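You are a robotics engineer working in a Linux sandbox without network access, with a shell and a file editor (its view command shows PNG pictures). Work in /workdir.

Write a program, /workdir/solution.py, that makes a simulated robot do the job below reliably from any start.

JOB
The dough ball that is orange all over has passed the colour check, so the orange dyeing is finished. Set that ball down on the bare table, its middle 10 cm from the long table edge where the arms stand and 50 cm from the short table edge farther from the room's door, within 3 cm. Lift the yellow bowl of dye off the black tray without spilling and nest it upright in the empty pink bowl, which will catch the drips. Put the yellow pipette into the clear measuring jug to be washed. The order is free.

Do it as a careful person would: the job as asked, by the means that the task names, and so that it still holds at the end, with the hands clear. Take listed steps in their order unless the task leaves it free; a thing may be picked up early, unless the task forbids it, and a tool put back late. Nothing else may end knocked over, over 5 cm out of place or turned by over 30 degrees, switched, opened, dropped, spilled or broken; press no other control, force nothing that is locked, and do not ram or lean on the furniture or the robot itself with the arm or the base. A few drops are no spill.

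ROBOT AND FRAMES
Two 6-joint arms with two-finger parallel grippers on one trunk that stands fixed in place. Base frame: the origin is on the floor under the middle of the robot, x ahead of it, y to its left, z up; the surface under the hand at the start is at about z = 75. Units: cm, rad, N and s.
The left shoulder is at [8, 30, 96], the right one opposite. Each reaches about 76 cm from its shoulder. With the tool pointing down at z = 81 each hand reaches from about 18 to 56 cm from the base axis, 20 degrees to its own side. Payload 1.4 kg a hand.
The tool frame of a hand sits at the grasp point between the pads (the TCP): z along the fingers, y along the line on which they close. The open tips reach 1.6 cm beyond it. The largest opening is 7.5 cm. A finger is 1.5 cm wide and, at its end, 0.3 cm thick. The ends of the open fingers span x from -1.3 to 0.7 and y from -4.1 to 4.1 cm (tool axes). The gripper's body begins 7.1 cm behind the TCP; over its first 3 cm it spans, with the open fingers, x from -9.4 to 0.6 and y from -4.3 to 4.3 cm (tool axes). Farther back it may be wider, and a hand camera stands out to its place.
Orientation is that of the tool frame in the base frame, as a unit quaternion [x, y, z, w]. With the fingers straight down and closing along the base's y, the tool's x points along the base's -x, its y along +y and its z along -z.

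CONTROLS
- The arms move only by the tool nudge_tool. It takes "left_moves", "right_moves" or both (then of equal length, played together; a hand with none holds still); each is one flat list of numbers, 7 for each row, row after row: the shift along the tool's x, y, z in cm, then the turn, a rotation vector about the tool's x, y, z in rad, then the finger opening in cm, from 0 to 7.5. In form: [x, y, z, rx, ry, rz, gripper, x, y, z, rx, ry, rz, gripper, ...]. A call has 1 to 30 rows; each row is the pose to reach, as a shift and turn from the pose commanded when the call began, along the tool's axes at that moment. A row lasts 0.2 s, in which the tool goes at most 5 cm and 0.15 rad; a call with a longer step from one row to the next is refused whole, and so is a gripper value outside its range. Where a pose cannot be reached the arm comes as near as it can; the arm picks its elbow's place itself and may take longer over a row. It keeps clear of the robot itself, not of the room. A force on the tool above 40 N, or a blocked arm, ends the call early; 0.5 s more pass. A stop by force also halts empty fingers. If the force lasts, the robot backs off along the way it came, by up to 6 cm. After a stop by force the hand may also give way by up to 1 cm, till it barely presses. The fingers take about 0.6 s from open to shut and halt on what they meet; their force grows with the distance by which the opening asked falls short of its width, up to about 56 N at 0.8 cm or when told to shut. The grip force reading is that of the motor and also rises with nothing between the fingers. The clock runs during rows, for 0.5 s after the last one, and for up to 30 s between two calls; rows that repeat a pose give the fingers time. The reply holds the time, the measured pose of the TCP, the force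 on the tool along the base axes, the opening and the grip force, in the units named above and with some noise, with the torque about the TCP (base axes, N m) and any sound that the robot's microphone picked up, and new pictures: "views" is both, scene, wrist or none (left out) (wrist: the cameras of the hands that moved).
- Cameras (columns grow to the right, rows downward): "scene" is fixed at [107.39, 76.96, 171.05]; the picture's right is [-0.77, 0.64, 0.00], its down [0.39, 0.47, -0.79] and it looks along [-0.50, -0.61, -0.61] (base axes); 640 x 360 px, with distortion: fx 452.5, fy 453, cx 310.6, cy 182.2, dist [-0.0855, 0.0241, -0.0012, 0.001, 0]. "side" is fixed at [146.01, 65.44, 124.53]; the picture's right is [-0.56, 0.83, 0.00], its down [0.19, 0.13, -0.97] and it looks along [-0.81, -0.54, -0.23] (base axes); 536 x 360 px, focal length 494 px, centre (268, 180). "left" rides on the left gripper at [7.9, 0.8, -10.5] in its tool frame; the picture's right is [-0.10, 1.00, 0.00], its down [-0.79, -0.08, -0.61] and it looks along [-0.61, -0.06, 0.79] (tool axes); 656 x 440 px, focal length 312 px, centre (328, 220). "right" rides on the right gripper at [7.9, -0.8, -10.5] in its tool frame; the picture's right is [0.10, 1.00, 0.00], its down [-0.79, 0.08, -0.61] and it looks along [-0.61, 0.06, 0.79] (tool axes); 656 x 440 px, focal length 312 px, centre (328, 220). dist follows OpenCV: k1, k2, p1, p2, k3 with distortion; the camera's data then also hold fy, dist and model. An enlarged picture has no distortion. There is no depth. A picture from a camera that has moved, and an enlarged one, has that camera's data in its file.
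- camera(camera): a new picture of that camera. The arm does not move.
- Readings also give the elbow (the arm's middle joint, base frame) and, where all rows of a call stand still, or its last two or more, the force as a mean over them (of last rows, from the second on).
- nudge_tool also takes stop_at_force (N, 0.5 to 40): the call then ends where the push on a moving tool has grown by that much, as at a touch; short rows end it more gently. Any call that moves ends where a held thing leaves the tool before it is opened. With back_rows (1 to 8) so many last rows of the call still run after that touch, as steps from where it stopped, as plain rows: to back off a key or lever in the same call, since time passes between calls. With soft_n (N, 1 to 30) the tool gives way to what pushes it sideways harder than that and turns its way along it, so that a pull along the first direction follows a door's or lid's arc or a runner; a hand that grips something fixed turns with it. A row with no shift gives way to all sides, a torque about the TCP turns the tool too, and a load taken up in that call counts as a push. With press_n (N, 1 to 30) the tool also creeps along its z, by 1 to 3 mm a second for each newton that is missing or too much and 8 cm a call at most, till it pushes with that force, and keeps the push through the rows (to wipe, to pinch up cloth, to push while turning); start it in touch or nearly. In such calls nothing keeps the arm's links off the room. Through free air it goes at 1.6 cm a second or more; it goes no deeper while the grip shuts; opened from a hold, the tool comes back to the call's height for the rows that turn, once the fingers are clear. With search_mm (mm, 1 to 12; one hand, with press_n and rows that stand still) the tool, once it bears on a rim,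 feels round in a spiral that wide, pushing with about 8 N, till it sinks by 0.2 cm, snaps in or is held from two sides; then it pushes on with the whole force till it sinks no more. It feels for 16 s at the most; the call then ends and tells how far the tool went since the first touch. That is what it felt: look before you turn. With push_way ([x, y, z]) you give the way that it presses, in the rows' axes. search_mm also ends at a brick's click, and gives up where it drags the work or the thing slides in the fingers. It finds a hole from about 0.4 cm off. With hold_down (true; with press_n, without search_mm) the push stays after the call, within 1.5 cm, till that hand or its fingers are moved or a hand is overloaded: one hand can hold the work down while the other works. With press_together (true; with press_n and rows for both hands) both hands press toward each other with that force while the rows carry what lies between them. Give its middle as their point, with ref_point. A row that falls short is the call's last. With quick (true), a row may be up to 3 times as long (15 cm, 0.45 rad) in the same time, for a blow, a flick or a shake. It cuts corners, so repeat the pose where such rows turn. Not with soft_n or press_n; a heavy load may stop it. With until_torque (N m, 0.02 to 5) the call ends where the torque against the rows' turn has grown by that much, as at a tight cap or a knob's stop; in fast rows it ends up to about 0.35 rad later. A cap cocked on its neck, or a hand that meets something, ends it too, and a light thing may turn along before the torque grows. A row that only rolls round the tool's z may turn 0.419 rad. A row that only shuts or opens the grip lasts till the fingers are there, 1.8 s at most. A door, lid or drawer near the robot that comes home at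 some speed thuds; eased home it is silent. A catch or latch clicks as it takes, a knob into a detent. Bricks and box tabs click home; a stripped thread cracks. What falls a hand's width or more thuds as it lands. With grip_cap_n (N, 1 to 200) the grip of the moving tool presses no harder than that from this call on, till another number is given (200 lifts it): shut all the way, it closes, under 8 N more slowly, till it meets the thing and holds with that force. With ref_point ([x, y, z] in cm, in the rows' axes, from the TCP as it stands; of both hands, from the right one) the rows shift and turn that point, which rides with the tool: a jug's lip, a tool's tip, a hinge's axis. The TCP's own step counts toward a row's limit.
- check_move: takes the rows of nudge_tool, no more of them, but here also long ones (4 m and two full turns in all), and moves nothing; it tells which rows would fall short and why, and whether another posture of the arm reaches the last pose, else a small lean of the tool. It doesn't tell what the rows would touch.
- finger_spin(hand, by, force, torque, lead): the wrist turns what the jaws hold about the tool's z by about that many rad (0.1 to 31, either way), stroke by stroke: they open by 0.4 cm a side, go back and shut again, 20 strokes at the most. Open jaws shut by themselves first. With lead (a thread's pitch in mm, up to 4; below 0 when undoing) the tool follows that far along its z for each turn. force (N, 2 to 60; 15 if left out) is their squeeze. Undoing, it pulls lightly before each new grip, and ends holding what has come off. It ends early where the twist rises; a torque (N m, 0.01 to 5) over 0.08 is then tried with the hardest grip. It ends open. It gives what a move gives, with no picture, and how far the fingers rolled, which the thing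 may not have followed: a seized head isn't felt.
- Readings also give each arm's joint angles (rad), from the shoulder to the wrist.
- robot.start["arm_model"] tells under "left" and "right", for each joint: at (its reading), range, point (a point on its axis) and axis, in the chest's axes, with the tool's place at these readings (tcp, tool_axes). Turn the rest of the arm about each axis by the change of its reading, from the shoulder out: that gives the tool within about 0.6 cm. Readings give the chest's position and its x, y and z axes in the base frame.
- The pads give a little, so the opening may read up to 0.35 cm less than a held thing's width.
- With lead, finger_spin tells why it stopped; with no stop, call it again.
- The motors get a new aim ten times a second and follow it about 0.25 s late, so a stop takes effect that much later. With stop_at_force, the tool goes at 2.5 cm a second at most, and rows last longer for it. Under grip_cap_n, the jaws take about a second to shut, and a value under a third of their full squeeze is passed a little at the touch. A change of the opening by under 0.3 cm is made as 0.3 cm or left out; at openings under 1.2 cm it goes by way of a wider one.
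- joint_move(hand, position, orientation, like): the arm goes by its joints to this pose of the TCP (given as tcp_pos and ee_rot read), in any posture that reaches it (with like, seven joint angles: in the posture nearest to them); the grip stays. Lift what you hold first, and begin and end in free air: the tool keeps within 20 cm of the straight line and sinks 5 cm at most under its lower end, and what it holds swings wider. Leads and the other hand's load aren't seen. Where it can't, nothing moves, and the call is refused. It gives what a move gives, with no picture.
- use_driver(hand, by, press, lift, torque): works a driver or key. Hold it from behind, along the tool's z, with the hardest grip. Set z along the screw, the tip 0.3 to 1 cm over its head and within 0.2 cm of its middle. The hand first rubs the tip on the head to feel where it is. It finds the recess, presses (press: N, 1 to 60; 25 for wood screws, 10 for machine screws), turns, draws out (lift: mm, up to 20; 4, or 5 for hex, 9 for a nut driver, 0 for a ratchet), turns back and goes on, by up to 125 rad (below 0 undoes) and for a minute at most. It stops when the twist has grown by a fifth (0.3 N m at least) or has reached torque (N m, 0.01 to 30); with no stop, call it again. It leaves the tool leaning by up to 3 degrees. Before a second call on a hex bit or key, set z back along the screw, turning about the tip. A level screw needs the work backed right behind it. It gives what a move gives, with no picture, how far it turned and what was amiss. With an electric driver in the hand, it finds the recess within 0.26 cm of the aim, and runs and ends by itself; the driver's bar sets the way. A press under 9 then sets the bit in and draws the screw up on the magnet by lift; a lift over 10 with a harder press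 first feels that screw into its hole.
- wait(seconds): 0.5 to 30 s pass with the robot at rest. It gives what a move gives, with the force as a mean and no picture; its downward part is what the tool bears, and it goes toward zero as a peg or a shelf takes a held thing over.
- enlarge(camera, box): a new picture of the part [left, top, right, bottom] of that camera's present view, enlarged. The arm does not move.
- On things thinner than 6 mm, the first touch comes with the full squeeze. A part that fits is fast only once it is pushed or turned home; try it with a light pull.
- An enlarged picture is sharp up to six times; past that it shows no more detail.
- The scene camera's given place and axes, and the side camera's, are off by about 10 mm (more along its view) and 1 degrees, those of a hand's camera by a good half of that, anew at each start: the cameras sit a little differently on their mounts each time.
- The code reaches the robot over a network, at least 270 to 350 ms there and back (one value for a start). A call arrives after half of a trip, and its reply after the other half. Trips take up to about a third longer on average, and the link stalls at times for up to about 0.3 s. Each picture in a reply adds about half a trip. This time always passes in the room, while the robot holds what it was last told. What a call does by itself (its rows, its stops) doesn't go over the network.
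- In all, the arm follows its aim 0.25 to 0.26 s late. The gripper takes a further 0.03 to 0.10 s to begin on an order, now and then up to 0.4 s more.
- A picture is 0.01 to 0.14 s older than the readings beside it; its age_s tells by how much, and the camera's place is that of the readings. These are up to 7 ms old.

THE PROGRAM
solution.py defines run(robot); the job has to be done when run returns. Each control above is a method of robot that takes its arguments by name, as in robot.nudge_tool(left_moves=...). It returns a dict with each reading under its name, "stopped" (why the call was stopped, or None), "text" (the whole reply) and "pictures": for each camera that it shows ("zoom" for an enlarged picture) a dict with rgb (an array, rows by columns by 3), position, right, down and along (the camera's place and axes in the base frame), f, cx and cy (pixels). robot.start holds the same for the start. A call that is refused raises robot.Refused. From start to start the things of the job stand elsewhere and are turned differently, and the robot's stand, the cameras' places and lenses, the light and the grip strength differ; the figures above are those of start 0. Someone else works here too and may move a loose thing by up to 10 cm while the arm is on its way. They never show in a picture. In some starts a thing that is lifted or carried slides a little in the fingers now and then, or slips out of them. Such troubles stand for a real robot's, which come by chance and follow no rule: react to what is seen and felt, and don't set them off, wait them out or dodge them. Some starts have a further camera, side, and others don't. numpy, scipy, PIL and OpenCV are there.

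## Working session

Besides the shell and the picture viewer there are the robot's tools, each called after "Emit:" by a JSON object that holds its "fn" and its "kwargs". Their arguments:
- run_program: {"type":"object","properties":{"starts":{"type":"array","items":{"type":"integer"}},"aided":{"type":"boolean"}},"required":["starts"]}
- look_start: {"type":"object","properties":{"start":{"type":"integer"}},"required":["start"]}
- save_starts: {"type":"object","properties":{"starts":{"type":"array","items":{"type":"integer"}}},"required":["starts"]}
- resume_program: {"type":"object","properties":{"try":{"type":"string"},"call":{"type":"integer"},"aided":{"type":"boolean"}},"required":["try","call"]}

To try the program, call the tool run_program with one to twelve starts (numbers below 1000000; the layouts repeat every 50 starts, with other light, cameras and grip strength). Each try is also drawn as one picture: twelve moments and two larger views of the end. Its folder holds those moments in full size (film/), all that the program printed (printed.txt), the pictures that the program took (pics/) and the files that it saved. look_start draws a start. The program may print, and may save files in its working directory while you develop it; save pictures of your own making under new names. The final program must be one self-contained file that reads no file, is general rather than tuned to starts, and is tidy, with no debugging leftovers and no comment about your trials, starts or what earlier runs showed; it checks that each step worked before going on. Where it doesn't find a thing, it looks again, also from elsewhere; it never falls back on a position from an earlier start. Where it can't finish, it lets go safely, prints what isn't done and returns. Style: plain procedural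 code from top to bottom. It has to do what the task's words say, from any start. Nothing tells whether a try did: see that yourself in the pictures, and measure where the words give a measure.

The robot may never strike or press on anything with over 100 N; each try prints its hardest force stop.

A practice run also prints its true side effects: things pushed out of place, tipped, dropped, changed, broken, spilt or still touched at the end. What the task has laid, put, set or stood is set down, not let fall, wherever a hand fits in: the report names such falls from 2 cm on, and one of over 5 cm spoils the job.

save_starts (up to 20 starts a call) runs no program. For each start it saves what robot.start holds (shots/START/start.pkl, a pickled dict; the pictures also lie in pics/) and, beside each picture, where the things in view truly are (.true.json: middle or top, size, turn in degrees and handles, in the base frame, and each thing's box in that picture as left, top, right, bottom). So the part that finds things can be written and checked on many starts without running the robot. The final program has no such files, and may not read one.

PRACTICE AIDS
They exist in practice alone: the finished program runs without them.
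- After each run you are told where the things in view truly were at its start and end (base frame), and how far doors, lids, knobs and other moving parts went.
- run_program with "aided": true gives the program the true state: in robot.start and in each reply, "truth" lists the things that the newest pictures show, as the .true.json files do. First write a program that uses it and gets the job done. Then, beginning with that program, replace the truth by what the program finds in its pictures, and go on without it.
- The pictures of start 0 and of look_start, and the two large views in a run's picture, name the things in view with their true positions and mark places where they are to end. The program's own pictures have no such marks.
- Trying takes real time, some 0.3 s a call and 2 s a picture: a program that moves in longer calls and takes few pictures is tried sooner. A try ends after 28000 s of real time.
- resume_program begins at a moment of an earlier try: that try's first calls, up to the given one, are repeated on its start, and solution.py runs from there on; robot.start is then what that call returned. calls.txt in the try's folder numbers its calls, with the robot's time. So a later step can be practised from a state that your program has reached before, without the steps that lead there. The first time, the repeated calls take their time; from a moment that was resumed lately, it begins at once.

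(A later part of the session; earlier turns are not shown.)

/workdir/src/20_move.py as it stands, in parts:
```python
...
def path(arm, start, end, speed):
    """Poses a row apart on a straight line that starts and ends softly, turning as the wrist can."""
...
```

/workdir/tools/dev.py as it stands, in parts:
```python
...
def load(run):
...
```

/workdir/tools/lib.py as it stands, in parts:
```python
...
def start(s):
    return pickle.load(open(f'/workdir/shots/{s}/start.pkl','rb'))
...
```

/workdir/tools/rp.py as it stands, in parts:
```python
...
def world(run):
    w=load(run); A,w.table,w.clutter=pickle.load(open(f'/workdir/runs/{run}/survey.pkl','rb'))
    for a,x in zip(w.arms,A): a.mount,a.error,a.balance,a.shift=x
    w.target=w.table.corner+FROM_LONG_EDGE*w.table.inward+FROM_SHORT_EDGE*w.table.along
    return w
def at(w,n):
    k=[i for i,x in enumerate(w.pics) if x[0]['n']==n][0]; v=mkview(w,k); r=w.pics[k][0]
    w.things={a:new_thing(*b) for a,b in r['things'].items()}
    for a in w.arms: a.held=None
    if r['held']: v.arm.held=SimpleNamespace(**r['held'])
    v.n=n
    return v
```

```bash
cd /workdir; cat src/30b.py src/90_dev.py; ls runs | tail -30; ls tools
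```

```text
# ---------------------------------------------------------------- finding things

DIRECTIONS = level(np.arange(0, 360, 2.0))[:, :2]


def new_thing(middle, heading=0.0, up=UP, **more):
    """A thing's place: the middle of the ball or the pipette, the foot's middle of a vessel."""
    return SimpleNamespace(middle=middle, heading=heading, up=up, **more)


def ring(middle, radius, height):
    return middle + radius * level(np.arange(0, 360, 35 / radius)) + height * UP


def outline_of(name, thing):
    """Points on a thing's surface."""
    if name == "ball":
        return np.vstack([ring(thing.middle, BALL_RADIUS * np.cos(a), 0.95 * BALL_RADIUS * np.sin(a))
                          for a in np.linspace(-1.4, 1.4, 11)])
    if name == "pipette":
        return thing.middle + np.linspace(-0.5, 0.5, 25)[:, None] * PIPETTE_LENGTH * level(thing.heading)
    if name == "jug":
        wall = [ring(thing.middle, JUG_FOOT + s * (JUG_RIM - JUG_FOOT), s * JUG_HEIGHT) for s in np.linspace(0, 1, 16)]
        return np.vstack(wall + [ring(thing.middle, JUG_RIM + 1.2, JUG_HEIGHT - 0.3)])
    rim = BOWL_RIM if name == "yellow" else PINK_RIM
    return thing.middle + np.vstack([ring(0.0, share * rim, height) for height, share in BOWL_PROFILE]) @ righting(thing.up)


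def colour_mask(view, name):
    """Where the view shows the colours of the ball or of a bowl, but not their dim reflections."""
    hue, saturation, value = np.moveaxis(view.hsv, -1, 0)
    chroma = saturation * value
    if name == "ball":
        return coloured(view, (20, 46), (0.55, 1.1), 0.0) & (chroma > 0.13) & ((hue - 22) / 10 + (saturation - 0.62) / 0.25 > 0.9)
    if name == "yellow":
        wall = coloured(view, (37, 65), (0.42, 1.1), 0.0) & (chroma > 0.13)
        wall &= chroma > 0.33 * np.percentile(np.append(chroma[wall], 0.0), 90)
        dye, overlit = coloured(view, (-5, 20), (0.8, 1.1), 0.25), coloured(view, (50, 68), (0.25, 1.1), 0.95)
        return wall | dye | overlit
    return coloured(view, (-50, 7), (0.14, 0.7), 0.25)


def border_of(blob, hidden):
    """The blob's outer edge, where neither the picture's frame nor something nearer cuts it off."""
    edge = np.vstack(cv2.findContours(blob.astype(np.uint8), cv2.RETR_EXTERNAL, cv2.CHAIN_APPROX_NONE)[0])[:, 0]
    edge = edge[shrunk(np.pad(~hidden[1:-1, 1:-1], 1), 3)[edge[:, 1], edge[:, 0]]]
    return edge[::len(edge) // 150 + 1].astype(float)


def cleaned(mask, hidden):
    return shrunk(grown(grown(shrunk(mask, 1), 1), 2), 2) & ~hidden


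def fit_round(view, name, mask, hidden, guess, spread):
    """Fit the ball's or a bowl's silhouette to the mask near a guess; spread is (sideways, up, tilt)."""
    pixels_per_cm = view.f / np.linalg.norm(guess - view.position)
    shape = outline_of(name, new_thing(np.zeros(3)))
    expected = filled(view, project(view, guess + shape))
    parts = [part for part in blobs(mask, 40) if np.sum(expected & part) > 0.3 * min(part.sum(), expected.sum())]
    parts = [part for part in parts if part.sum() > 0.1 * parts[0].sum()]
    border = border_of(np.any(parts, axis=0), hidden) if parts else []
    if len(border) < 25:
        return None
    scale = np.array([spread[0], spread[0], spread[1], np.radians(spread[2]), np.radians(spread[2]), 0.0,
                      0.05 if name == "ball" else 0.01])

    def outline(x):
        return guess + (x * scale)[:3] + Rotation.from_rotvec((x * scale)[3:6]).apply(shape * (1 + (x * scale)[6]))

    def beyond(x):
        return border @ DIRECTIONS.T - (project(view, outline(x)) @ DIRECTIONS.T).max(axis=0)

    def misses(x, slack):
        miss = beyond(x).max(axis=1) / (slack * pixels_per_cm)
        return np.concatenate([x, np.where(miss > 0, 8, -5) * np.sqrt(np.log1p(miss ** 2) / len(miss))])

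    x = np.zeros(7)
    for slack in (0.6, 0.25, 0.12):
        x = least_squares(misses, x + 0.01, args=(slack,), max_nfev=15).x
    close = np.abs(beyond(x).max(axis=1)) < max(2.0, 0.2 * pixels_per_cm)
    silhouette = filled(view, project(view, outline(x)))
    cover = len(set(beyond(x)[close].argmax(axis=1) // 10)) / 18
    fill = np.sum(mask & silhouette) / (np.sum(silhouette & ~hidden) + 1)
    if name == "ball" and np.mean(mask[grown(silhouette, 0.8 * pixels_per_cm) & ~silhouette]) > 0.3:
        return None
    return new_thing(guess + (x * scale)[:3], up=Rotation.from_rotvec((x * scale)[3:6]).apply(UP),
                     cover=cover, fill=fill, score=cover * fill)


def find_round(view, name, hidden, height):
    """The ball or bowl, at about this height, whose silhouette its colours fill best."""
    mask, rise = cleaned(colour_mask(view, name), hidden), 0.0 if name == "ball" else BOWL_HEIGHT / 2
    guesses = [on_plane(view, np.mean(np.nonzero(blob), axis=1)[::-1], height + rise) - rise * UP
               for blob in blobs(mask, 150)[:4]]
    found = [fit_round(view, name, mask, hidden, guess, (8.0, 0.25, 0.5)) for guess in guesses
             if apart(guess, view.position) < 2.0 * (view.position[2] - TABLE_Z)]
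    return best_of(thing for thing in found if thing and thing.cover > 0.4 and thing.fill > 0.55)


def best_of(candidates):
    return max(filter(None, candidates), key=lambda candidate: candidate.score, default=None)


def find_pipette(view, hidden, last=None):
    """The lying pipette: its outline is slid over each thin yellow streak, both ways round."""
    hue, saturation, value = np.moveaxis(view.hsv, -1, 0)
    yellow = np.clip((hue - 33) / 5, -1, 1)
    yellow[(hue > 66) | (saturation < 0.35) | (value < 0.15)] = -1
    yellow[hidden] = 0
    s, across = combinations(np.linspace(-0.49, 0.49, 50) * PIPETTE_LENGTH, np.arange(-1.2, 1.3, 0.15))
    radius = np.interp(s, [-7.4, -3.0, 3.0, 3.9, 7.0, 7.4], [0.12, 0.32, 0.36, 0.62, 0.62, 0.3])
    body, beside = abs(across) <= radius, abs(across) > 1.1
    s, across, body = s[body | beside], across[body | beside], body[body | beside]

    def best_near(middle, heading, shifts, slides, turns):
        shift, slide, swing = combinations(shifts, slides, turns)
        ahead, aside = level(heading + swing), level(heading + swing + 90)
        middles = middle + shift[:, None] * ahead + slide[:, None] * aside
        points = middles[:, None] + s[:, None] * ahead[:, None] + across[:, None] * aside[:, None]
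        seen = np.nan_to_num(sample(view, yellow, points + 0.025 * s[:, None] * UP))
        score = (seen[:, body].sum(axis=1) - 3 * seen[:, ~body].clip(0, 1).sum(axis=1)) / body.sum()
        if last:
            score -= 0.01 * apart(middles, last.middle).clip(0, 2) + 0.02 * (abs(wrapped(heading + swing - last.heading)) > 90)
        i = np.argmax(score)
        return new_thing(middles[i], wrapped(heading + swing[i]), score=score[i], shown=np.mean(seen[i, body] != 0))

    found = []
    for blob in blobs(grown(shrunk(yellow > 0, 1), 3), 200)[:6]:
        points = on_plane(view, np.argwhere(blob & (yellow > 0))[:, ::-1], RESTING_HEIGHT["pipette"])
        middle = points.mean(axis=0)
        if apart(middle, view.position) > 2.0 * (view.position[2] - TABLE_Z):
            continue
        heading = bearing(np.linalg.svd(points - middle, full_matrices=False)[2][0])
        for way in (heading, heading + 180):
            fit = best_near(middle, way, np.arange(-7, 7.1, 0.5), [-0.2, 0, 0.2], [-3, 0, 3])
            found.append(best_near(fit.middle, fit.heading, np.arange(-1, 1.1, 0.2), np.arange(-0.3, 0.31, 0.06), np.arange(-3, 3.1, 0.6)))
    return best_of(fit for fit in found if fit.score > 0.25 and fit.score > 0.5 * fit.shown)


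def jug_scores(view, middles):
    """How well the milky outline of a jug at each of these places stands out against the wood."""
    milky = coloured(view, (0, 361), (-1, 0.36), 0.25).astype(np.float32)
    wood = coloured(view, (8, 34), (0.46, 0.85), 0.12).astype(np.float32)
    flare, above = (JUG_RIM - JUG_FOOT) / JUG_HEIGHT, view.position[2] - TABLE_Z
    half = np.degrees(np.arccos(np.clip((JUG_FOOT + flare * above) / apart(middles, view.position), 0, 1)))
    round_foot = np.concatenate([-np.ones(12), np.linspace(-1, 1, 20), np.ones(12)])
    height = np.concatenate([np.linspace(10, 0.5, 12), np.zeros(20), np.linspace(0.5, 10, 12)])
    outward = level(bearing(view.position - middles)[:, None] + half[:, None] * round_foot)
    wall = middles[:, None] + (JUG_FOOT + flare * height)[:, None] * outward + height[:, None] * UP

    def seen(image, margin):
        return np.nan_to_num(sample(view, cv2.GaussianBlur(image * ~view.hidden, (0, 0), 1.5), wall + margin * outward))

    score = seen(milky, -0.4) * seen(wood, 0.4) - 0.5 * seen(wood, -0.8) - seen(wood, -2.5)
    return score.mean(axis=1) * (half > 30)


def find_jug(views):
    middles = plan_grid(0.6, 0.0).reshape(-1, 3)
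    middles = middles[np.min([apart(middles, view.position) for view in views], axis=0) < 58]
    for _ in range(2):
        scores = np.array([jug_scores(view, middles) for view in views])
        i = np.argmax(scores.sum(axis=0))
        jug = new_thing(middles[i], score=scores[:, i].max())
        middles = middles[i] + 0.1 * np.transpose(combinations(np.arange(-6, 7), np.arange(-6, 7), [0]))
    return jug if jug.score > 0.3 else None


def in_jug(view, jug):
    """Whether a long yellow streak shows inside the jug's silhouette."""
    inside = filled(view, project(view, np.vstack([ring(jug.middle, JUG_FOOT, 0), ring(jug.middle, JUG_RIM, JUG_HEIGHT)])))
    streaks = blobs(grown(inside & ~view.hidden & shrunk(coloured(view, (30, 70), (0.2, 1.1), 0.15), 1), 4), 100)
    sides = [sorted(cv2.minAreaRect(np.argwhere(streak).astype(np.float32))[1]) for streak in streaks]
    cm = np.linalg.norm(view.position - jug.middle - JUG_HEIGHT / 2 * UP) / view.f
    return any(length * cm > 4.0 and length > 2.5 * width for width, length in sides)


def in_pink(view, bowl):
    """Whether a pink wall shows below this bowl's rim, in place of its own."""
    pink = new_thing(at_height(bowl.middle, 0.0))
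    rims = np.vstack([ring(pink.middle, PINK_RIM, BOWL_HEIGHT), ring(bowl.middle, BOWL_RIM, BOWL_HEIGHT)])
    wall = filled(view, project(view, outline_of("pink", pink))) & ~filled(view, project(view, rims)) & ~view.hidden
    return wall.sum() > 200 and colour_mask(view, "pink")[wall].mean() > 0.3 + colour_mask(view, "yellow")[wall].mean()


def track(view, name, hidden, guess, spread):
    """The ball or bowl close to where it is expected, even if much of it is hidden; or None."""
    thing = fit_round(view, name, cleaned(colour_mask(view, name), hidden), hidden, guess, spread)
    return thing if thing and thing.cover > 0.2 and thing.fill > 0.25 else None


def find(w, view, name):
    """A thing that stands or lies on the table or the tray, as this view shows it; or None."""
    hidden, last = view.hidden, w.things.get(name)
    if name == "jug":
        return find_jug([view])
    if name != "yellow" and "yellow" in w.things:
        hidden = hidden | grown(filled(view, project(view, outline_of("yellow", w.things["yellow"]))), 6)
    if name == "pipette":
        if "jug" in w.things:
            hidden = hidden | filled(view, project(view, outline_of("jug", w.things["jug"])))
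        thing = find_pipette(view, hidden, last)
    else:
        thing = best_of([find_round(view, name, hidden, RESTING_HEIGHT[name]),
                         last and track(view, name, hidden, last.middle, (0.5, 0.2, 0.5))])
    return thing if thing and min(apart(thing.middle, arm_base(hand)) for hand in SIDE) < 80 and abs(thing.middle[1]) < 62 else None


def inside_edge(w, points):
    return dot(points - w.table.corner, w.table.inward)


def find_clutter(w, views):
    """Points on everything else: the tray's rim, what no view sees past, and crumbs on the table."""
    step, dark, foreign, shade = 0.4, [], [], []
    for view in views:
        wood, value = wooden(view), view.hsv[..., 2]
        named = np.any([grown(filled(view, project(view, outline_of(name, thing))), 14 if name == "pipette" else 6)
                        for name, thing in w.things.items()], axis=0)
        black = value < 0.5 * np.percentile(value[wood], 70) if wood.any() else ~wood
        dark.append(black & (view.hsv[..., 1] < 0.55))
        foreign.append(np.where(named | view.hidden, np.nan, grown(shrunk(~wood & ~black, 3), 4)))
        shade.append(np.where(named, np.nan, value / (cv2.morphologyEx(value, cv2.MORPH_CLOSE, disc(9)) + 1e-3)))

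    def on_table(points):
        return (inside_edge(w, points) > 1.5) & (dot(points - w.table.corner, w.table.along) > 1.5)

    grid, share = mosaic(views, dark, step, TRAY_HEIGHT - 1.0)
    tray = np.zeros(share.shape, np.uint8)
    for blob in blobs(grown(shrunk(on_table(grid) & (share > 0.5), 1), 1), 500)[:1]:
        cv2.fillConvexPoly(tray, cv2.convexHull(cv2.findNonZero(blob.astype(np.uint8))), 1)
    top = np.interp(step * cv2.distanceTransform(tray, cv2.DIST_L2, 5), [0, step, 1.2, 2.2, TRAY_BORDER],
                    [0, TRAY_HEIGHT - 0.7, TRAY_HEIGHT, TRAY_HEIGHT, 0])
    for height in (1.8, 2.6, 3.4, 4.2):
        seen = np.array([sample(view, mask, at_height(grid, height)) for view, mask in zip(views, foreign)])
        solid = on_table(grid) & ~(seen < 0.5).any(axis=0) & ((seen > 0.5).sum(axis=0) > 1)
        top[solid] = np.maximum(top[solid], height)
    walls = [at_height(grid[(top > height) & ~shrunk(top > height, 1)], height) for height in (1.0, 2.0, 3.0, 4.0)]

    fine, light = mosaic(views, shade, step / 2, 0.3)
    bare = on_table(fine) & ~grown(cv2.resize(tray, light.shape[::-1]) > 0, 8)
    crumbs = at_height(fine[grown(bare & (light < 0.74), 1)], 0.6)
    return np.vstack([at_height(grid[top > 0], top[top > 0]), crumbs, *walls])
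# ---------------------------------------------------------------- development wrapper
import pickle, sys, time, traceback
SPY = None
class Spy:
    def __init__(s, robot):
        s.r = robot; s.start = robot.start; s.Refused = robot.Refused; s.n = 0; s.keep = []; s.log = open('log.txt', 'w'); s.t = {}; s.w = None
        pickle.dump(dict(robot.start), open('start.pkl', 'wb')); s.note(robot.start)
    def say(s, *a):
        s.log.write(' '.join(str(np.round(x, 2)) if isinstance(x, (np.ndarray, float)) else str(x) for x in a) + '\n'); s.log.flush()
    def note(s, r):
        for t in r.get('truth', []):
            n = t['name']; c = np.array(t['centre'], float)
            if n == 'plastic bowl': n = 'yellow' if t['size'][0] > 11.75 else 'pink'
            if n not in ('yellow', 'pink', 'all-orange dough ball', 'yellow pipette', 'measuring jug') or c[1] > 55: continue
            if n not in s.t or np.linalg.norm(s.t[n] - c) > 0.25: s.say('      TRUE', n, c, t.get('yaw'), t.get('tilt') or ''); s.t[n] = c
    def __getattr__(s, name):
        def call(**kw):
            chain = '>'.join(f.name for f in traceback.extract_stack()[:-1] if f.filename.endswith('solution.py') and f.name not in ('run', 'send', 'follow', 'g', 'guarded', 'carry_out', '<listcomp>', 'look', 'spied_follow'))
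            r = getattr(s.r, name)(**kw); s.n += 1
            hand = 'left' if 'left_moves' in kw or kw.get('camera') == 'left' else 'right'
            if name == 'nudge_tool':
                rows = np.reshape(kw[hand + '_moves'], (-1, 7)); P, R = read_pose(r, hand); q, D = joints_of(hand, P, R)
                extra = [l for l in r['text'].split('\n') if not l.startswith(('time', 'left_', 'right_', 'chest', 'left joints', 'right joints', 'stopped'))]
                s.say(s.n, r['time'], hand[0], chain, len(rows), P.round(1), 'D%.1f' % D, 't%.0f' % np.degrees(np.arccos(-R[2, 2])), 'r%.0f' % q[5], 'F', np.round(r[hand + '_force']).astype(int), 'gap', r[hand + '_finger_gap'], r[hand + '_grasp_force'], r['stopped'] or '', extra or '')
            else: s.say(s.n, r.get('time'), name, kw.get('camera'), chain)
            s.note(r)
            if r.get('pictures'):
                arm = [a for a in s.w.arms if a.hand == hand][0]
                s.keep.append(dict({k: v for k, v in r.items() if k != 'pictures'}, n=s.n, chain=chain, play=arm.play.copy(), things={k: (v.middle, v.heading) for k, v in s.w.things.items()}, held=arm.held and vars(arm.held).copy(), pictures={c: {k: v for k, v in p.items() if k != 'rgb'} for c, p in r['pictures'].items()}))
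            return r
        return call
_run, _follow = run, follow
def spied_follow(arm, poses, touching=False):
    _follow(arm, poses, touching); P, R = tool_pose(arm)
    if np.linalg.norm(P - poses[-1][0]) > 0.35 or touching: SPY.say('         miss', (P - poses[-1][0]).round(1), '%.1f' % angle_between(R, poses[-1][1]), 'sag', arm.sag[:3].round(1))
follow = spied_follow
_settle = settle
def settle(arm, tcp, frame, *a):
    _settle(arm, tcp, frame, *a); P, R = tool_pose(arm); SPY.say('         settled', (P - tcp).round(2), '%.1f' % angle_between(R, frame), 'at', P)
def _brief(p):
    if not isinstance(p, SimpleNamespace): return p if not isinstance(p, np.ndarray) else 'frame'
    return ' '.join('%s=%s' % (k, v.hand if k == 'arm' else np.round(v, 2)) for k, v in vars(p).items() if k in ('arm', 'tcp', 'score', 'place', 'turn', 'middle', 'cover', 'fill') or k == 'heading' and v)
def _spy_on(name):
    f = globals()[name]
    def g(*a, **k):
        if name == 'survey': SPY.w = a[0]
        w = SPY.w; t = time.process_time(); before = dict(w.things); p = f(*a, **k)
        if name == 'survey':
            SPY.say('   SURVEY %.0fs' % (time.process_time() - t), w.table and w.target, *[x.error.round(1) for x in w.arms])
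            pickle.dump(([(x.mount, x.error, x.balance, x.shift) for x in w.arms], w.table, w.clutter), open('survey.pkl', 'wb'))
        elif name == 'see': SPY.say('   SEE', a[2], p) if not p else None
        elif name == 'look_past_bowl': SPY.say('   HELD', a[1].held.middle, 'foot', tool_pose(a[1])[0] + tool_pose(a[1])[1] @ a[1].held.middle, 'tilt', np.degrees(tool_pose(a[1])[1] @ a[1].held.up)[:2])
        else: SPY.say('   ' + name.upper(), _brief(p))
        if name == 'note_nested': SPY.say('      lean', np.degrees(w.things['yellow'].up[:2]), 'centre', w.things['yellow'].middle + 2.75 * w.things['yellow'].up, 'pink', w.things['pink'].middle)
        if name in ('survey', 'see'):
            for n, v in w.things.items():
                if before.get(n) is not v: SPY.say('   SEEN' if name != 'see' or n == a[2] else '   MOVED', n, _brief(v))
        return p
    globals()[name] = g
for _n in ('plan_ball', 'plan_bowl', 'plan_washing', 'plan_relaying', 'plan_insertion', 'plan_nesting', 'survey', 'see', 'in_jug', 'look_past_bowl', 'pipette_done', 'ball_done', 'bowl_done', 'note_nested', 'plan_straightening'): _spy_on(_n)
STEPS = [(a, b, globals()[c.__name__]) for a, b, c in STEPS]
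def _checkpoint(name):
    f = globals()[name]
    def g(w, *a):
        keep = w.robot
        w.robot = None
        for arm in w.arms: arm.robot = None
        start = {k: v for k, v in keep.start.items() if k != 'pictures'}
        start['pictures'] = {c: {k: v for k, v in p.items() if k != 'rgb'} for c, p in keep.start['pictures'].items()}
        pickle.dump((w, a, start, SPY.n), open('cp_%s_%d.pkl' % (name, SPY.n), 'wb'))
        w.robot = keep
        for arm in w.arms: arm.robot = keep
        return f(w, *a)
    globals()[name] = g
for _n in ('let_bowl_in', 'nest_bowl', 'handle_bowl', 'handle_ball', 'handle_pipette'): _checkpoint(_n)
STEPS = [(a, globals()[b.__name__], c) for a, b, c in STEPS]
STATE = None
def run(robot):
    global SPY
    np.set_printoptions(suppress=True); SPY = Spy(robot)
    try:
        if not STATE: return _run(SPY)
        import base64, zlib
        now = robot.start.get('time') or robot.wait(seconds=0.5)['time'] - 0.8; key = min(STATE[1], key=lambda t: abs(t - now))
        w, a, SPY.start, SPY.n = pickle.loads(zlib.decompress(base64.b64decode(STATE[1][key]))); w.robot = SPY; SPY.w = w
        for arm in w.arms: arm.robot = SPY
        SPY.say('   PLAN_BOWL resumed')
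        guarded(w, lambda w: globals()[STATE[0]](w, *a), None)
        if STATE[2]:
            for words, handle, done in STEPS: print(words, not carry_out(w, handle, done))
    finally: pickle.dump(SPY.keep, open('log.pkl', 'wb'))
036_start68
036_start75
036_start79
037_start68
038_start56
038_start68
038_start75
038_start79
038_start83
038_start85
039_start85
040_start68
041_start101
041_start102
041_start103
041_start104
041_start106
041_start118
041_start125
041_start129
041_start133
041_start135
042_start105
042_start107
042_start108
042_start109
042_start110
042_start112
042_start113
042_start114
ba.py
bowl.py
build.sh
build_aided.sh
dev.py
ends.py
exp.sh
exp1.py
fric.py
inlog.py
kin.py
lib.py
mont.py
moves.py
multi.sh
pic.py
plans.py
resume.py
rp.py
show.sh
slide.py
slides.py
sub.py
summ.py
t_bowlplan.py
t_cal.py
t_col.py
t_err.py
t_find.py
t_match.py
t_model.py
t_near.py
t_reg.py
t_round.py
t_tilt.py
truepose.py
```

```bash
cd /workdir; cat tools/show.sh; grep -n "PLAN_BALL" runs/042_start109/log.txt | head; awk '/PLAN_BALL/{c++} c>=1' runs/042_start109/log.txt | head -70 | cut -c1-230; cat runs/042_start109/printed.txt | head -20; ls runs/042_start109 runs/042_start109/pics | head -80
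```

```text
#!/bin/sh
awk -v a=$2 -v b=$3 '/^[0-9]/{n=$1} n>=a && n<=b' /workdir/runs/$1/log.txt | sed -E 's/_run>//; s/handle_bowl>//; s/straighten_bowl/ST/; s/set_fingers/sf/; s/release_bowl/rel/; s/<lambda>>//; s/<genexpr>>//' | grep -v -E "PLAN_STR.*None${4:-|sf 1 }" | cut -c1-${W:-160}
40:   PLAN_BALL arm=left tcp=[62.59 20.03 77.64] score=-0.16 place=[47.4   0.19 77.37] turn=0.0
74:   PLAN_BALL arm=right tcp=[47.03  0.13 77.68] score=1.61 place=[ 50.49 -22.01  77.37] turn=-30.0
   PLAN_BALL arm=left tcp=[62.59 20.03 77.64] score=-0.16 place=[47.4   0.19 77.37] turn=0.0
27 85.0 l _run>handle_ball>close_in>travel 11 [59.7 20.6 84.9] D43.5 t36 r5 F [-2  0  1] gap 7.5 0.1  
28 None camera left _run>handle_ball>close_in>see
   SEEN ball middle=[63.41 20.05 77.69] cover=0.78 fill=0.82 score=0.64
29 88.8 l _run>handle_ball>close_in>travel 9 [61.9 20.9 80.8] D44.4 t36 r5 F [-6  0  2] gap 7.5 0.0  
30 None camera left _run>handle_ball>close_in>see
   SEEN ball middle=[63.   19.92 77.64] cover=0.72 fill=0.62 score=0.45
31 93.0 l _run>handle_ball>settle>settle>move 12 [62.8 20.2 76.8] D44.8 t37 r5 F [-6  2  3] gap 7.5 0.0  
         settled [0.07 0.02 0.17] 0.8 at [62.65 20.02 77.84]
32 96.8 l _run>handle_ball>grip>shut_on>set_fingers 8 [63.1 20.1 76.8] D45.0 t37 r4 F [-5  1  0] gap 5.22 5.8  
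33 99.5 l _run>handle_ball>rise>move 9 [62.5 20.1 78.8] D45.2 t36 r4 F [ 0  1 -4] gap 5.22 5.3  
      TRUE all-orange dough ball [62.4 19.9 79.6] 91.0 1
         miss [-0.6  0.  -1. ] 1.5 sag [ 0.4 -0.1  0.5]
34 106.5 l _run>handle_ball>set_down>travel 30 [48.9  2.9 84. ] D40.6 t37 r-16 F [ 3 -3 -2] gap 5.22 6.5  
      TRUE all-orange dough ball [48.6  2.  84.5] 90.0 1
35 110.0 l _run>handle_ball>set_down>travel 13 [47.3  1.4 79.8] D39.4 t37 r-18 F [1 0 1] gap 5.22 5.9  
      TRUE all-orange dough ball [46.9  0.5 80.3] 90.0 1
36 112.3 l _run>handle_ball>set_down>settle>settle>move 7 [47.6  1.7 77.7] D39.4 t36 r-18 F [-1  0  0] gap 5.22 5.7  
      TRUE all-orange dough ball [47.1  0.7 78.3] 91.0 2
         miss [-0.   0.3 -0.2] 0.6 sag [ 0.6 -0.3  0.6]
37 114.2 l _run>handle_ball>set_down>settle>settle 5 [47.6  1.4 77.8] D39.3 t37 r-19 F [ 1  1 -2] gap 5.22 5.9  
         settled [ 0.07  0.11 -0.18] 0.3 at [47.12  0.4  78.6 ]
38 116.9 l _run>handle_ball>set_down>move 9 [47.7  1.2 76.8] D39.2 t37 r-18 F [-1  1  2] gap 5.22 6.2  
      TRUE all-orange dough ball [47.4  0.4 77.4] 90.0 
         miss [ 0.2 -0.1  0.5] 0.6 sag [ 0.6 -0.3  0.6]
39 118.2 l _run>handle_ball>set_down>relax 2 [47.7  1.2 76.8] D39.2 t37 r-18 F [0 1 0] gap 5.22 5.4  
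40 120.3 l _run>handle_ball>set_down>back_off>set_fingers 5 [47.7  1.2 76.8] D39.2 t37 r-18 F [1 0 0] gap 7.5 0.0  
41 123.4 l _run>handle_ball>set_down>back_off>move 11 [46.5  1.6 79.4] D38.6 t37 r-19 F [ 4 -2 -3] gap 7.5 0.0  
         miss [-0.2  0.2 -0.3] 0.5 sag [ 0.1 -0.1  0.2]
42 126.2 l _run>handle_ball>set_down>back_off>rise>move 10 [46.6  1.5 84.4] D39.6 t37 r-19 F [ 0  0 -2] gap 7.5 0.1  
43 131.6 l _run>ball_done>look_for>face>travel 22 [37.   9.2 96. ] D43.6 t8 r5 F [-1 -1 -3] gap 7.5 0.1  
44 None camera left _run>ball_done>look_for>see
   SEEN ball middle=[47.34  0.36 77.5 ] cover=1.0 fill=0.88 score=0.88
   BALL_DONE False
   PLAN_BALL arm=right tcp=[47.03  0.13 77.68] score=1.61 place=[ 50.49 -22.01  77.37] turn=-30.0
45 138.4 l _run>handle_ball>close_in>make_way>park>travel 20 [30.5 38.5 98.7] D37.5 t6 r3 F [ 0 -1  0] gap 7.5 0.1  
46 144.8 r _run>handle_ball>close_in>travel 27 [46.  -1.2 86.1] D46.2 t18 r-2 F [-6 -4  0] gap 7.5 0.0  
47 None camera right _run>handle_ball>close_in>see
   SEEN ball middle=[47.17  0.56 77.51] cover=1.0 fill=0.88 score=0.88
48 148.8 r _run>handle_ball>close_in>travel 9 [46.5 -0.7 81.1] D45.6 t18 r-1 F [-4 -5  0] gap 7.5 0.1  
49 None camera right _run>handle_ball>close_in>see
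   SEEN ball middle=[47.07  0.42 77.54] cover=0.89 fill=0.85 score=0.75
50 153.1 r _run>handle_ball>settle>settle>move 11 [47.2 -0.  77.4] D45.8 t19 r-2 F [-4 -3  1] gap 7.5 0.0  
         settled [0.07 0.21 0.15] 0.6 at [46.84  0.4  77.87]
51 157.0 r _run>handle_ball>grip>shut_on>set_fingers 8 [47.4  0.2 77.4] D45.9 t19 r-2 F [ 1 -1  1] gap 5.17 4.0  
52 159.6 r _run>handle_ball>rise>move 9 [47.2 -0.  79.8] D46.3 t18 r-2 F [ 0  0 -3] gap 5.17 3.9  
      TRUE all-orange dough ball [47.   0.2 79.8] 90.0 1
         miss [-0.3 -0.2 -0.6] 1.1 sag [0.3 0.  0.5]
53 166.5 r _run>handle_ball>set_down>travel 30 [ 50.4 -22.4  81.7] D40.9 t18 r3 F [ 5  1 -2] gap 5.17 4.3  
      TRUE all-orange dough ball [ 50.3 -22.2  81.7] 59.0 1
54 168.4 r _run>handle_ball>set_down>travel 5 [ 50.5 -22.4  80.4] D40.8 t18 r3 F [0 1 0] gap 5.17 4.0  
      TRUE all-orange dough ball [ 50.5 -22.2  80.5] 59.0 
55 170.7 r _run>handle_ball>set_down>settle>settle>move 7 [ 51.3 -22.   79.6] D40.3 t21 r3 F [-2 -1  5] gap 5.17 3.6  
      TRUE all-orange dough ball [ 51.3 -22.   79.8] 59.0 2
      TRUE measuring jug [ 65.8 -19.9  82.2] 0.0 
         miss [0.9 0.  1.2] 2.3 sag [-0.3  0.1 -0.4]
56 172.9 r _run>handle_ball>set_down>settle>settle 6 [ 51.6 -21.9  79.5] D40.4 t21 r3 F [-5 -3  8] gap 5.15 3.8  
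      TRUE all-orange dough ball [ 51.6 -21.8  79.7] 59.0 3
57 174.8 r _run>handle_ball>set_down>settle>settle 5 [ 51.5 -21.9  79.5] D40.5 t21 r3 F [-6 -2 10] gap 5.15 4.1  
58 176.7 r _run>handle_ball>set_down>settle>settle 5 [ 51.4 -21.9  79.4] D40.4 t21 r3 F [-6 -2 12] gap 5.15 3.6  
         settled [1.02 0.18 0.99] 2.5 at [ 51.29 -21.73  79.9 ]
   BOWL_DONE False
   BOWL_DONE False
   BOWL_DONE False
   BOWL_DONE False
   BOWL_DONE False
   BOWL_DONE False
   BOWL_DONE False
TRIAL fin
A move was cut short: row 2 steps farther than a row can; nothing moved
A move was cut short: row 1 steps farther than a row can; nothing moved
A move was cut short: row 1 steps farther than a row can; nothing moved
A move was cut short: row 1 steps farther than a row can; nothing moved
A move was cut short: row 1 steps farther than a row can; nothing moved
A move was cut short: row 1 steps farther than a row can; nothing moved
A move was cut short: row 1 steps farther than a row can; nothing moved
A move was cut short: row 1 steps farther than a row can; nothing moved
A move was cut short: row 1 steps farther than a row can; nothing moved
A move was cut short: row 1 steps farther than a row can; nothing moved
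A move was cut short: row 1 steps farther than a row can; nothing moved
A move was cut short: row 1 steps farther than a row can; nothing moved
A move was cut short: row 1 steps farther than a row can; nothing moved
A move was cut short: row 1 steps farther than a row can; nothing moved
A move was cut short: row 1 steps farther than a row can; nothing moved
A move was cut short: row 1 steps farther than a row can; nothing moved
A move was cut short: row 1 steps farther than a row can; nothing moved
A move was cut short: row 1 steps farther than a row can; nothing moved
A move was cut short: row 1 steps farther than a row can; nothing moved
A move was cut short: row 1 steps farther than a row can; nothing moved
runs/042_start109:
calls.txt
cp_handle_ball_26.pkl
cp_handle_ball_44.pkl
cp_handle_ball_58.pkl
cp_handle_bowl_58.pkl
film
film.png
log.pkl
log.txt
pics
printed.txt
solution.py
start.pkl
survey.pkl

runs/042_start109/pics:
000_left.json
000_left.png
000_right.json
000_right.png
000_scene.json
000_scene.png
000_side.json
000_side.png
005_left.json
005_left.png
008_left.json
008_left.png
010_left.json
010_left.png
013_left.json
013_left.png
017_right.json
017_right.png
019_right.json
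019_right.png
022_right.json
022_right.png
024_right.json
024_right.png
027_right.json
027_right.png
029_right.json
029_right.png
034_left.json
034_left.png
036_left.json
036_left.png
039_left.json
039_left.png
059_left.json
059_left.png
063_right.json
063_right.png
066_right.json
066_right.png
```

```bash
cd /workdir; cat tools/rp.py; python3 - <<'E'
from PIL import Image
import glob
fs=sorted(glob.glob('runs/042_start109/film/*')); print(fs)
E
cat runs/042_start109/calls.txt | sed -n 60,80p | cut -c1-200
```

```text
# replay of pictures of full runs (009+)
import sys; sys.path.insert(0,'/workdir/tools')
import dev
from dev import *
exec(compile(open('/workdir/src/45_look.py').read(),'45_look','exec'),dev.__dict__)
exec(compile(open('/workdir/src/50_job.py').read(),'50_job','exec'),dev.__dict__)
from dev import *
def world(run):
    w=load(run); A,w.table,w.clutter=pickle.load(open(f'/workdir/runs/{run}/survey.pkl','rb'))
    for a,x in zip(w.arms,A): a.mount,a.error,a.balance,a.shift=x
    w.target=w.table.corner+FROM_LONG_EDGE*w.table.inward+FROM_SHORT_EDGE*w.table.along
    return w
def at(w,n):
    k=[i for i,x in enumerate(w.pics) if x[0]['n']==n][0]; v=mkview(w,k); r=w.pics[k][0]
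    w.things={a:new_thing(*b) for a,b in r['things'].items()}
    for a in w.arms: a.held=None
    if r['held']: v.arm.held=SimpleNamespace(**r['held'])
    v.n=n
    return v
['runs/042_start109/film/00_0s.png', 'runs/042_start109/film/01_13s.png', 'runs/042_start109/film/02_27s.png', 'runs/042_start109/film/03_45s.png', 'runs/042_start109/film/04_80s.png', 'runs/042_start109/film/05_93s.png', 'runs/042_start109/film/06_106s.png', 'runs/042_start109/film/07_118s.png', 'runs/042_start109/film/08_138s.png', 'runs/042_start109/film/09_157s.png', 'runs/042_start109/film/10_177s.png', 'runs/042_start109/film/11_192s.png']
```

View /workdir/runs/042_start109/film.png

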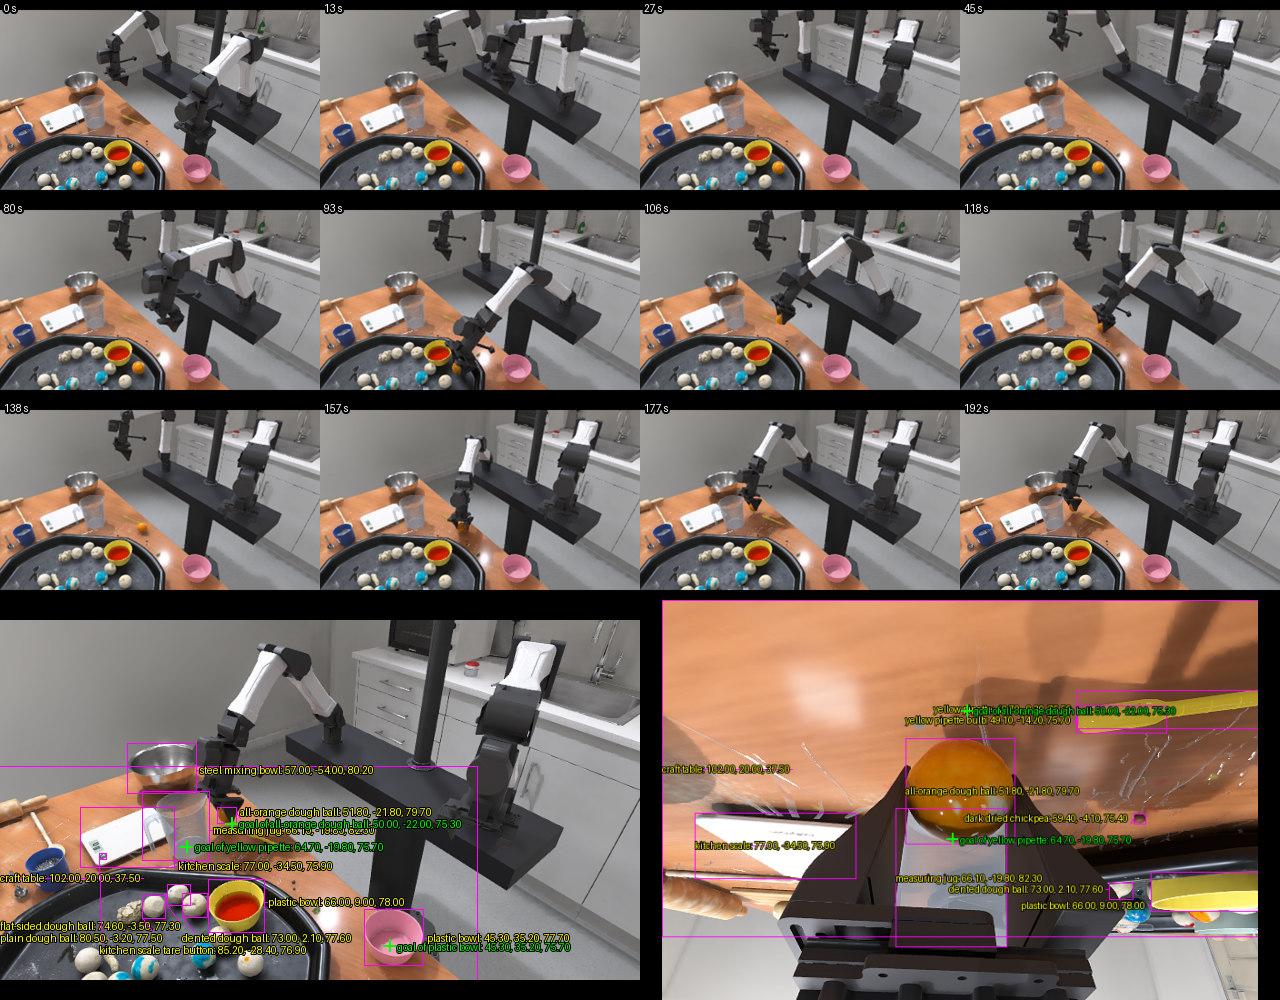

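```bash
cd /workdir; cat > /tmp/a.py <<'E'
import sys; sys.path.insert(0,'/workdir/tools')
from rp import *
import json,glob
w=world('042_start109'); v=at(w,49); arm=v.arm
print({k:x.middle.round(1) for k,x in w.things.items()})
for t in pickle.load(open('runs/042_start109/start.pkl','rb')).get('truth',[]):
    if 'jug' in t['name']: print(t)
for f in sorted(glob.glob('shots/*/pics/*scene.true.json'))[:40:3]:
    for t in (lambda d: d if isinstance(d,list) else d['things'])(json.load(open(f))):
        if 'jug' in t['name']: print(f[6:12],{k:t[k] for k in t if k not in('box','name')})
E
python3 /tmp/a.py; sed -n 1,40p tools/dev.py
```

```text
{'jug': array([ 64.2, -19.8,  75. ]), 'yellow': array([65.8,  9.3, 75.2]), 'pink': array([45.2, 35.2, 74.9]), 'pipette': array([46.8, -9.1, 75.5]), 'ball': array([47.2,  0.6, 77.5])}
{'name': 'measuring jug', 'centre': [65.5, -20.0, 82.2], 'size': [17.3, 12.0, 14.5], 'yaw': 0.0, 'tilt': 0, 'foot_top_z': [75.0, 89.5], 'handles': [[73.5, -20.0, 83.0]]}
0/pics {'centre': [65.5, -20.0, 82.2], 'size': [17.3, 12.0, 14.5], 'yaw': 0.0, 'tilt': 0, 'foot_top_z': [75.0, 89.5], 'handles': [[73.5, -20.0, 83.0]]}
11/pic {'centre': [60.5, -25.0, 82.2], 'size': [17.3, 12.0, 14.5], 'yaw': 0.0, 'tilt': 0, 'foot_top_z': [75.0, 89.5], 'handles': [[68.5, -25.0, 83.0]]}
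14/pic {'centre': [60.5, -20.0, 82.2], 'size': [17.3, 12.0, 14.5], 'yaw': 0.0, 'tilt': 0, 'foot_top_z': [75.0, 89.5], 'handles': [[68.5, -20.0, 83.0]]}
17/pic {'centre': [65.5, -25.0, 82.2], 'size': [17.3, 12.0, 14.5], 'yaw': 0.0, 'tilt': 0, 'foot_top_z': [75.0, 89.5], 'handles': [[73.5, -25.0, 83.0]]}
2/pics {'centre': [60.5, -15.0, 82.2], 'size': [17.3, 12.0, 14.5], 'yaw': 0.0, 'tilt': 0, 'foot_top_z': [75.0, 89.5], 'handles': [[68.5, -15.0, 83.0]]}
22/pic {'centre': [70.5, -20.0, 82.2], 'size': [17.3, 12.0, 14.5], 'yaw': 0.0, 'tilt': 0, 'foot_top_z': [75.0, 89.5], 'handles': [[78.5, -20.0, 83.0]]}
25/pic {'centre': [70.5, -15.0, 82.2], 'size': [17.3, 12.0, 14.5], 'yaw': 0.0, 'tilt': 0, 'foot_top_z': [75.0, 89.5], 'handles': [[78.5, -15.0, 83.0]]}
28/pic {'centre': [65.5, -20.0, 82.2], 'size': [17.3, 12.0, 14.5], 'yaw': 0.0, 'tilt': 0, 'foot_top_z': [75.0, 89.5], 'handles': [[73.5, -20.0, 83.0]]}
30/pic {'centre': [70.5, -15.0, 82.2], 'size': [17.3, 12.0, 14.5], 'yaw': 0.0, 'tilt': 0, 'foot_top_z': [75.0, 89.5], 'handles': [[78.5, -15.0, 83.0]]}
33/pic {'centre': [65.5, -20.0, 82.2], 'size': [17.3, 12.0, 14.5], 'yaw': 0.0, 'tilt': 0, 'foot_top_z': [75.0, 89.5], 'handles': [[73.5, -20.0, 83.0]]}
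36/pic {'centre': [60.5, -20.0, 82.2], 'size': [17.3, 12.0, 14.5], 'yaw': 0.0, 'tilt': 0, 'foot_top_z': [75.0, 89.5], 'handles': [[68.5, -20.0, 83.0]]}
39/pic {'centre': [60.5, -20.0, 82.2], 'size': [17.3, 12.0, 14.5], 'yaw': 0.0, 'tilt': 0, 'foot_top_z': [75.0, 89.5], 'handles': [[68.5, -20.0, 83.0]]}
6/pics {'centre': [70.5, -20.0, 82.2], 'size': [17.3, 12.0, 14.5], 'yaw': 0.0, 'tilt': 0, 'foot_top_z': [75.0, 89.5], 'handles': [[78.5, -20.0, 83.0]]}
9/pics {'centre': [65.5, -20.0, 82.2], 'size': [17.3, 12.0, 14.5], 'yaw': 0.0, 'tilt': 0, 'foot_top_z': [75.0, 89.5], 'handles': [[73.5, -20.0, 83.0]]}
import sys,time; sys.path.insert(0,'/workdir/tools')
import lib, numpy as np, pickle, glob, os
from mont import mont
np.set_printoptions(precision=2,suppress=True,linewidth=220)
for f in ['00_head','10_kin','20_move']+sorted(os.path.basename(x)[:-3] for x in glob.glob('/workdir/src/30[a-z].py'))+['40_plan']: exec(compile(open(f'/workdir/src/{f}.py').read(),f,'exec'))
exec(open('/workdir/src/30_truth.py').read().split('SURVEY =')[0])
import re
def load(run):
    s=int(run.split('start')[1]); st=lib.start(s%50) if s%50<40 else lib.start(0); robot=SimpleNamespace(start=st)
    if os.path.exists(f'/workdir/runs/{run}/start.pkl'): robot.start=pickle.load(open(f'/workdir/runs/{run}/start.pkl','rb'))
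    w=SimpleNamespace(arms=[new_arm(robot,h) for h in SIDE],things={},run=run); w.arm=dict(zip(SIDE,w.arms))
    w.pics=[x for x in lib.runpics(run) if x[1] in SIDE]
    gaps={}; g={'l':7.5,'r':7.5}
    for l in open(f'/workdir/runs/{run}/log.txt'):
        m=re.match(r'(\d+) \S+ ([lr]) .* gap (\S+)',l)
        if m: g[m[2]]=float(m[3])
        m=re.match(r'(\d+) \S+ camera ([lr])',l)
        if m: gaps[int(m[1])]=g[m[2]]
    for r,c,p,f in w.pics: r['gap']=gaps[r['n']]
    T=sum((lib.truth(s%50,c) for c in ('scene','left','right')),[]) if s%50<40 else None
    w.true=SimpleNamespace(things={})
    if T: true_world(w.true,T)
    return w
def mkview(w,k):
    r,c,p,f=w.pics[k]; arm=w.arm[c]
    def pose(p):
        A=lambda p: Rotation.from_matrix(np.column_stack([p['right'],p['down'],p['along']])).as_matrix()
        st=arm.robot.start['pictures'][c]; t0,f0=read_pose(arm.robot.start,c); fr=A(p)@(f0.T@A(st)).T
        return np.array(p['position'])-fr@((st['position']-t0)@f0),fr
    t,fr=pose(p); prev=[x for x in w.pics[:k] if x[1]==c]; q0=joints_of(c,*(pose(prev[-1][2]) if prev else read_pose(arm.robot.start,c)))[0]
    arm.play=r.get('play',-np.clip(joints_of(c,t,fr)[0]-q0,-1,1)*np.array([.15,0,0,0,0,0]))
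    arm.reply={c+'_finger_gap':r['gap'],c+'_tcp_pos':t,c+'_ee_rot':Rotation.from_matrix(fr).as_quat()}; v=view_of(arm,p); v.read=(t,fr)
    v.name=f.split('/')[-3][4:]+'/'+f.split('/')[-1][:5]; v.chain=r['chain']; v.truth=true_things(r.get('truth',[])); v.all=r.get('truth',[]); return v
def calibrated(run,cache=True):
    w=load(run); w.views=[mkview(w,k) for k in range(len(w.pics)) if w.pics[k][0]['chain'].startswith('survey')]
    f=f'/workdir/runs/{run}/cal2.pkl'
    if cache and os.path.exists(f):
        A,V=pickle.load(open(f,'rb'))
        for a,x in zip(w.arms,A): a.mount,a.error,a.balance,a.shift=x
        for v,x in zip(w.views,V): aimed(developed(v),x)
```

```bash
cd /workdir; cat tools/sub.py; grep -h "settled" runs/03[2-9]*/log.txt runs/04*/log.txt | python3 -c "
import sys,re,numpy as np
v=[]
for l in sys.stdin:
    m=re.search(r'\[(.*?)\] (\S+)',l); v.append((np.linalg.norm([float(x) for x in m[1].split()]),float(m[2])))
v=np.array(v); print(len(v)); print(np.percentile(v[:,0],[50,90,97,99,99.7]), np.sort(v[:,0])[-15:].round(2))
"; cat tools/multi.sh; cat exps/multi.py; cat exps/v0.py; cat tools/plans.py | head -40
```

```text
def sub(f,a,b):
    f='/workdir/src/'+f; s=open(f).read(); assert s.count(a)==1,(f,a,s.count(a)); open(f,'w').write(s.replace(a,b))
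659
[0.17117243 0.27860365 0.30881392 0.59256439 3.82621409] [0.43 0.43 0.47 0.49 0.5  0.54 0.57 0.59 0.6  0.65 0.85 1.43 3.8  4.88
 5.37]
#!/bin/sh
/workdir/tools/build.sh dev >/dev/null; cat /workdir/exps/multi.py /workdir/exps/v$1.py >> /workdir/solution.py; python3 -m py_compile /workdir/solution.py

TRIALS = 9
def truth_pair():
    out = {}
    for t in SPY.last.get('truth', []):
        if t['name'] == 'plastic bowl' and t['centre'][1] < 55: out['Y' if t['size'][0] > 11.75 else 'P'] = (np.array(t['centre'], float), t['yaw'], t.get('tilt', 0))
    return out
_note = Spy.note
def note(s, r):
    s.last = r; _note(s, r)
Spy.note = note
def reporting(name):
    f = globals()[name]
    def g(w, *a):
        T0 = truth_pair(); r = f(w, *a); T2 = truth_pair()
        try: SPY.say('TRIAL', name, SPY.n, 'shift %.1f' % apart(T2['P'][0], T0['P'][0]), 'yaw %.0f' % wrapped(T2['P'][1] - T0['P'][1]), 'end %.1f t%d' % (T2['Y'][0][2], T2['Y'][2]))
        except KeyError: SPY.say('TRIAL', name, 'unseen')
        return r
    globals()[name] = g
reporting('let_bowl_in'); reporting('straighten_bowl')
def unnest(w, home):
    arm = w.arms[0]; make_way(w, arm)
    g = bowl_grasps(arm, at_height(w.things['yellow'].middle, NESTED_RISE), 1.35)
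    plan = plan_transfer(w, arm, 'yellow', g, round_places(home), obstacles(w, 'yellow', 'pink'))
    if not plan: return False
    arm.opening = BOWL_OPENING
    travel(arm, plan.tcp + 4 * UP, plan.frame, obstacles(w)); settle(arm, plan.tcp, plan.frame, 3.0)
    if not grip(w, 'yellow', arm, plan.tcp, plan.frame): return False
    lift_bowl(arm)
    if truth_pair()['P'][0][2] > 78.5:
        SPY.say('TRIAL stuck'); P, R = arm.held.taken_at; move(arm, P - 0.3 * UP, R, 2.0, touching=True); relax(arm); note_let_go(w, arm); back_off(arm, 'yellow'); arm.failed.append((plan.tcp, plan.frame)); return False
    rise(arm, 4.0, 3.0); look_past_bowl(w, arm)
    frame = turn(UP, plan.turn) @ levelled(arm)
    set_down(w, arm, home - frame @ arm.held.middle, frame, 6.0)
    return True
def _run(robot):
    w = SimpleNamespace(robot=robot, arms=[new_arm(robot, hand) for hand in SIDE], things={}, table=None, clutter=None, ball_set_down=False, bowl_dropped=False)
    survey(w)
    carry_out(w, handle_ball, ball_done)
    home = w.things['yellow'].middle.copy()
    for k in range(TRIALS):
        SPY.k = k; w.arms[0].failed = []
        if not carry_out(w, handle_bowl, bowl_done) or w.bowl_dropped or k == TRIALS - 1: break
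        if not any(guarded(w, lambda w: bowl_done(w) and unnest(w, home), False) for _ in range(3)): break
    SPY.say('TRIAL dropped' if w.bowl_dropped else 'TRIAL fin')

import sys,time; sys.path.insert(0,'/workdir/tools')
import lib, numpy as np
np.set_printoptions(precision=1,suppress=True,linewidth=200)
import os
exec(open(os.environ.get('SRC','/workdir/solution.py')).read().split('# ---------------------------------------------------------------- development')[0])
exec(open('/workdir/src/30_truth.py').read().split('SURVEY =')[0])
def world(s):
    st=lib.start(s); robot=SimpleNamespace(start=st)
    w=SimpleNamespace(arms=[new_arm(robot,h) for h in SIDE],things={})
    T=[]
    for c in ('scene','left','right'): T+=lib.truth(s,c)
    true_world(w,T); w.table=SimpleNamespace(corner=w.corner,inward=w.inward,along=w.along); return w
def tl(F): return round(np.degrees(np.arccos(min(1,-F[2,2]))))
if __name__=='__main__':
  for s in map(int,sys.argv[1:]):
    w=world(s); t=time.time()
    if len(w.things)<5: print(s,'missing',list(w.things)); continue
    p=w.things['pipette']; out=f'{s} off {w.corner[:2]-[40,-72]} pip {p.middle[:2]} {p.heading:.0f}: '
    pl=plan_washing(w,w.arms[1])
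    if not pl:
        r=plan_relaying(w,w.arms[1])
        if r:
            out+=f'relay {r.arm.hand[0]} t{tl(r.frame)} {r.place[:2]} {wrapped(p.heading+r.turn):.0f} s{r.score:.1f} '
            w.things['pipette']=SimpleNamespace(middle=r.place,heading=p.heading+r.turn); pl=plan_washing(w,w.arms[1])
        else: out+='NO RELAY '
    if pl:
        i=plan_insertion(w,pl.arm,pl.end,pl.axis); low=i.inside[0]+i.inside[1]@pl.end
        out+=f'wash t{tl(pl.frame)} in t{tl(i.inside[1])}/{tl(i.above[1])} low{low-w.things["jug"].middle} s{i.score:.1f}'
    else: out+='NO WASH'
    out+=f' ({time.time()-t:.1f}s)'; t=time.time(); del w.things['pipette']
    for k in range(3):
        b=plan_ball(w)
        if not b: out+=' NO BALL'; break
        out+=f' | ball {b.arm.hand[0]} t{tl(b.frame)} {b.place[:2]} s{b.score:.1f}'; w.things['ball']=SimpleNamespace(middle=b.place,heading=0)
        if apart(b.place,w.target)<0.1: break
    out+=f' ({time.time()-t:.1f}s)'; t=time.time()
    b=plan_bowl(w); out+=f' | bowl t{tl(b.frame)} turn{b.turn:.0f} s{b.score:.1f}' if b else ' NO BOWL'
    print(out+f' ({time.time()-t:.1f}s)',flush=True)
```

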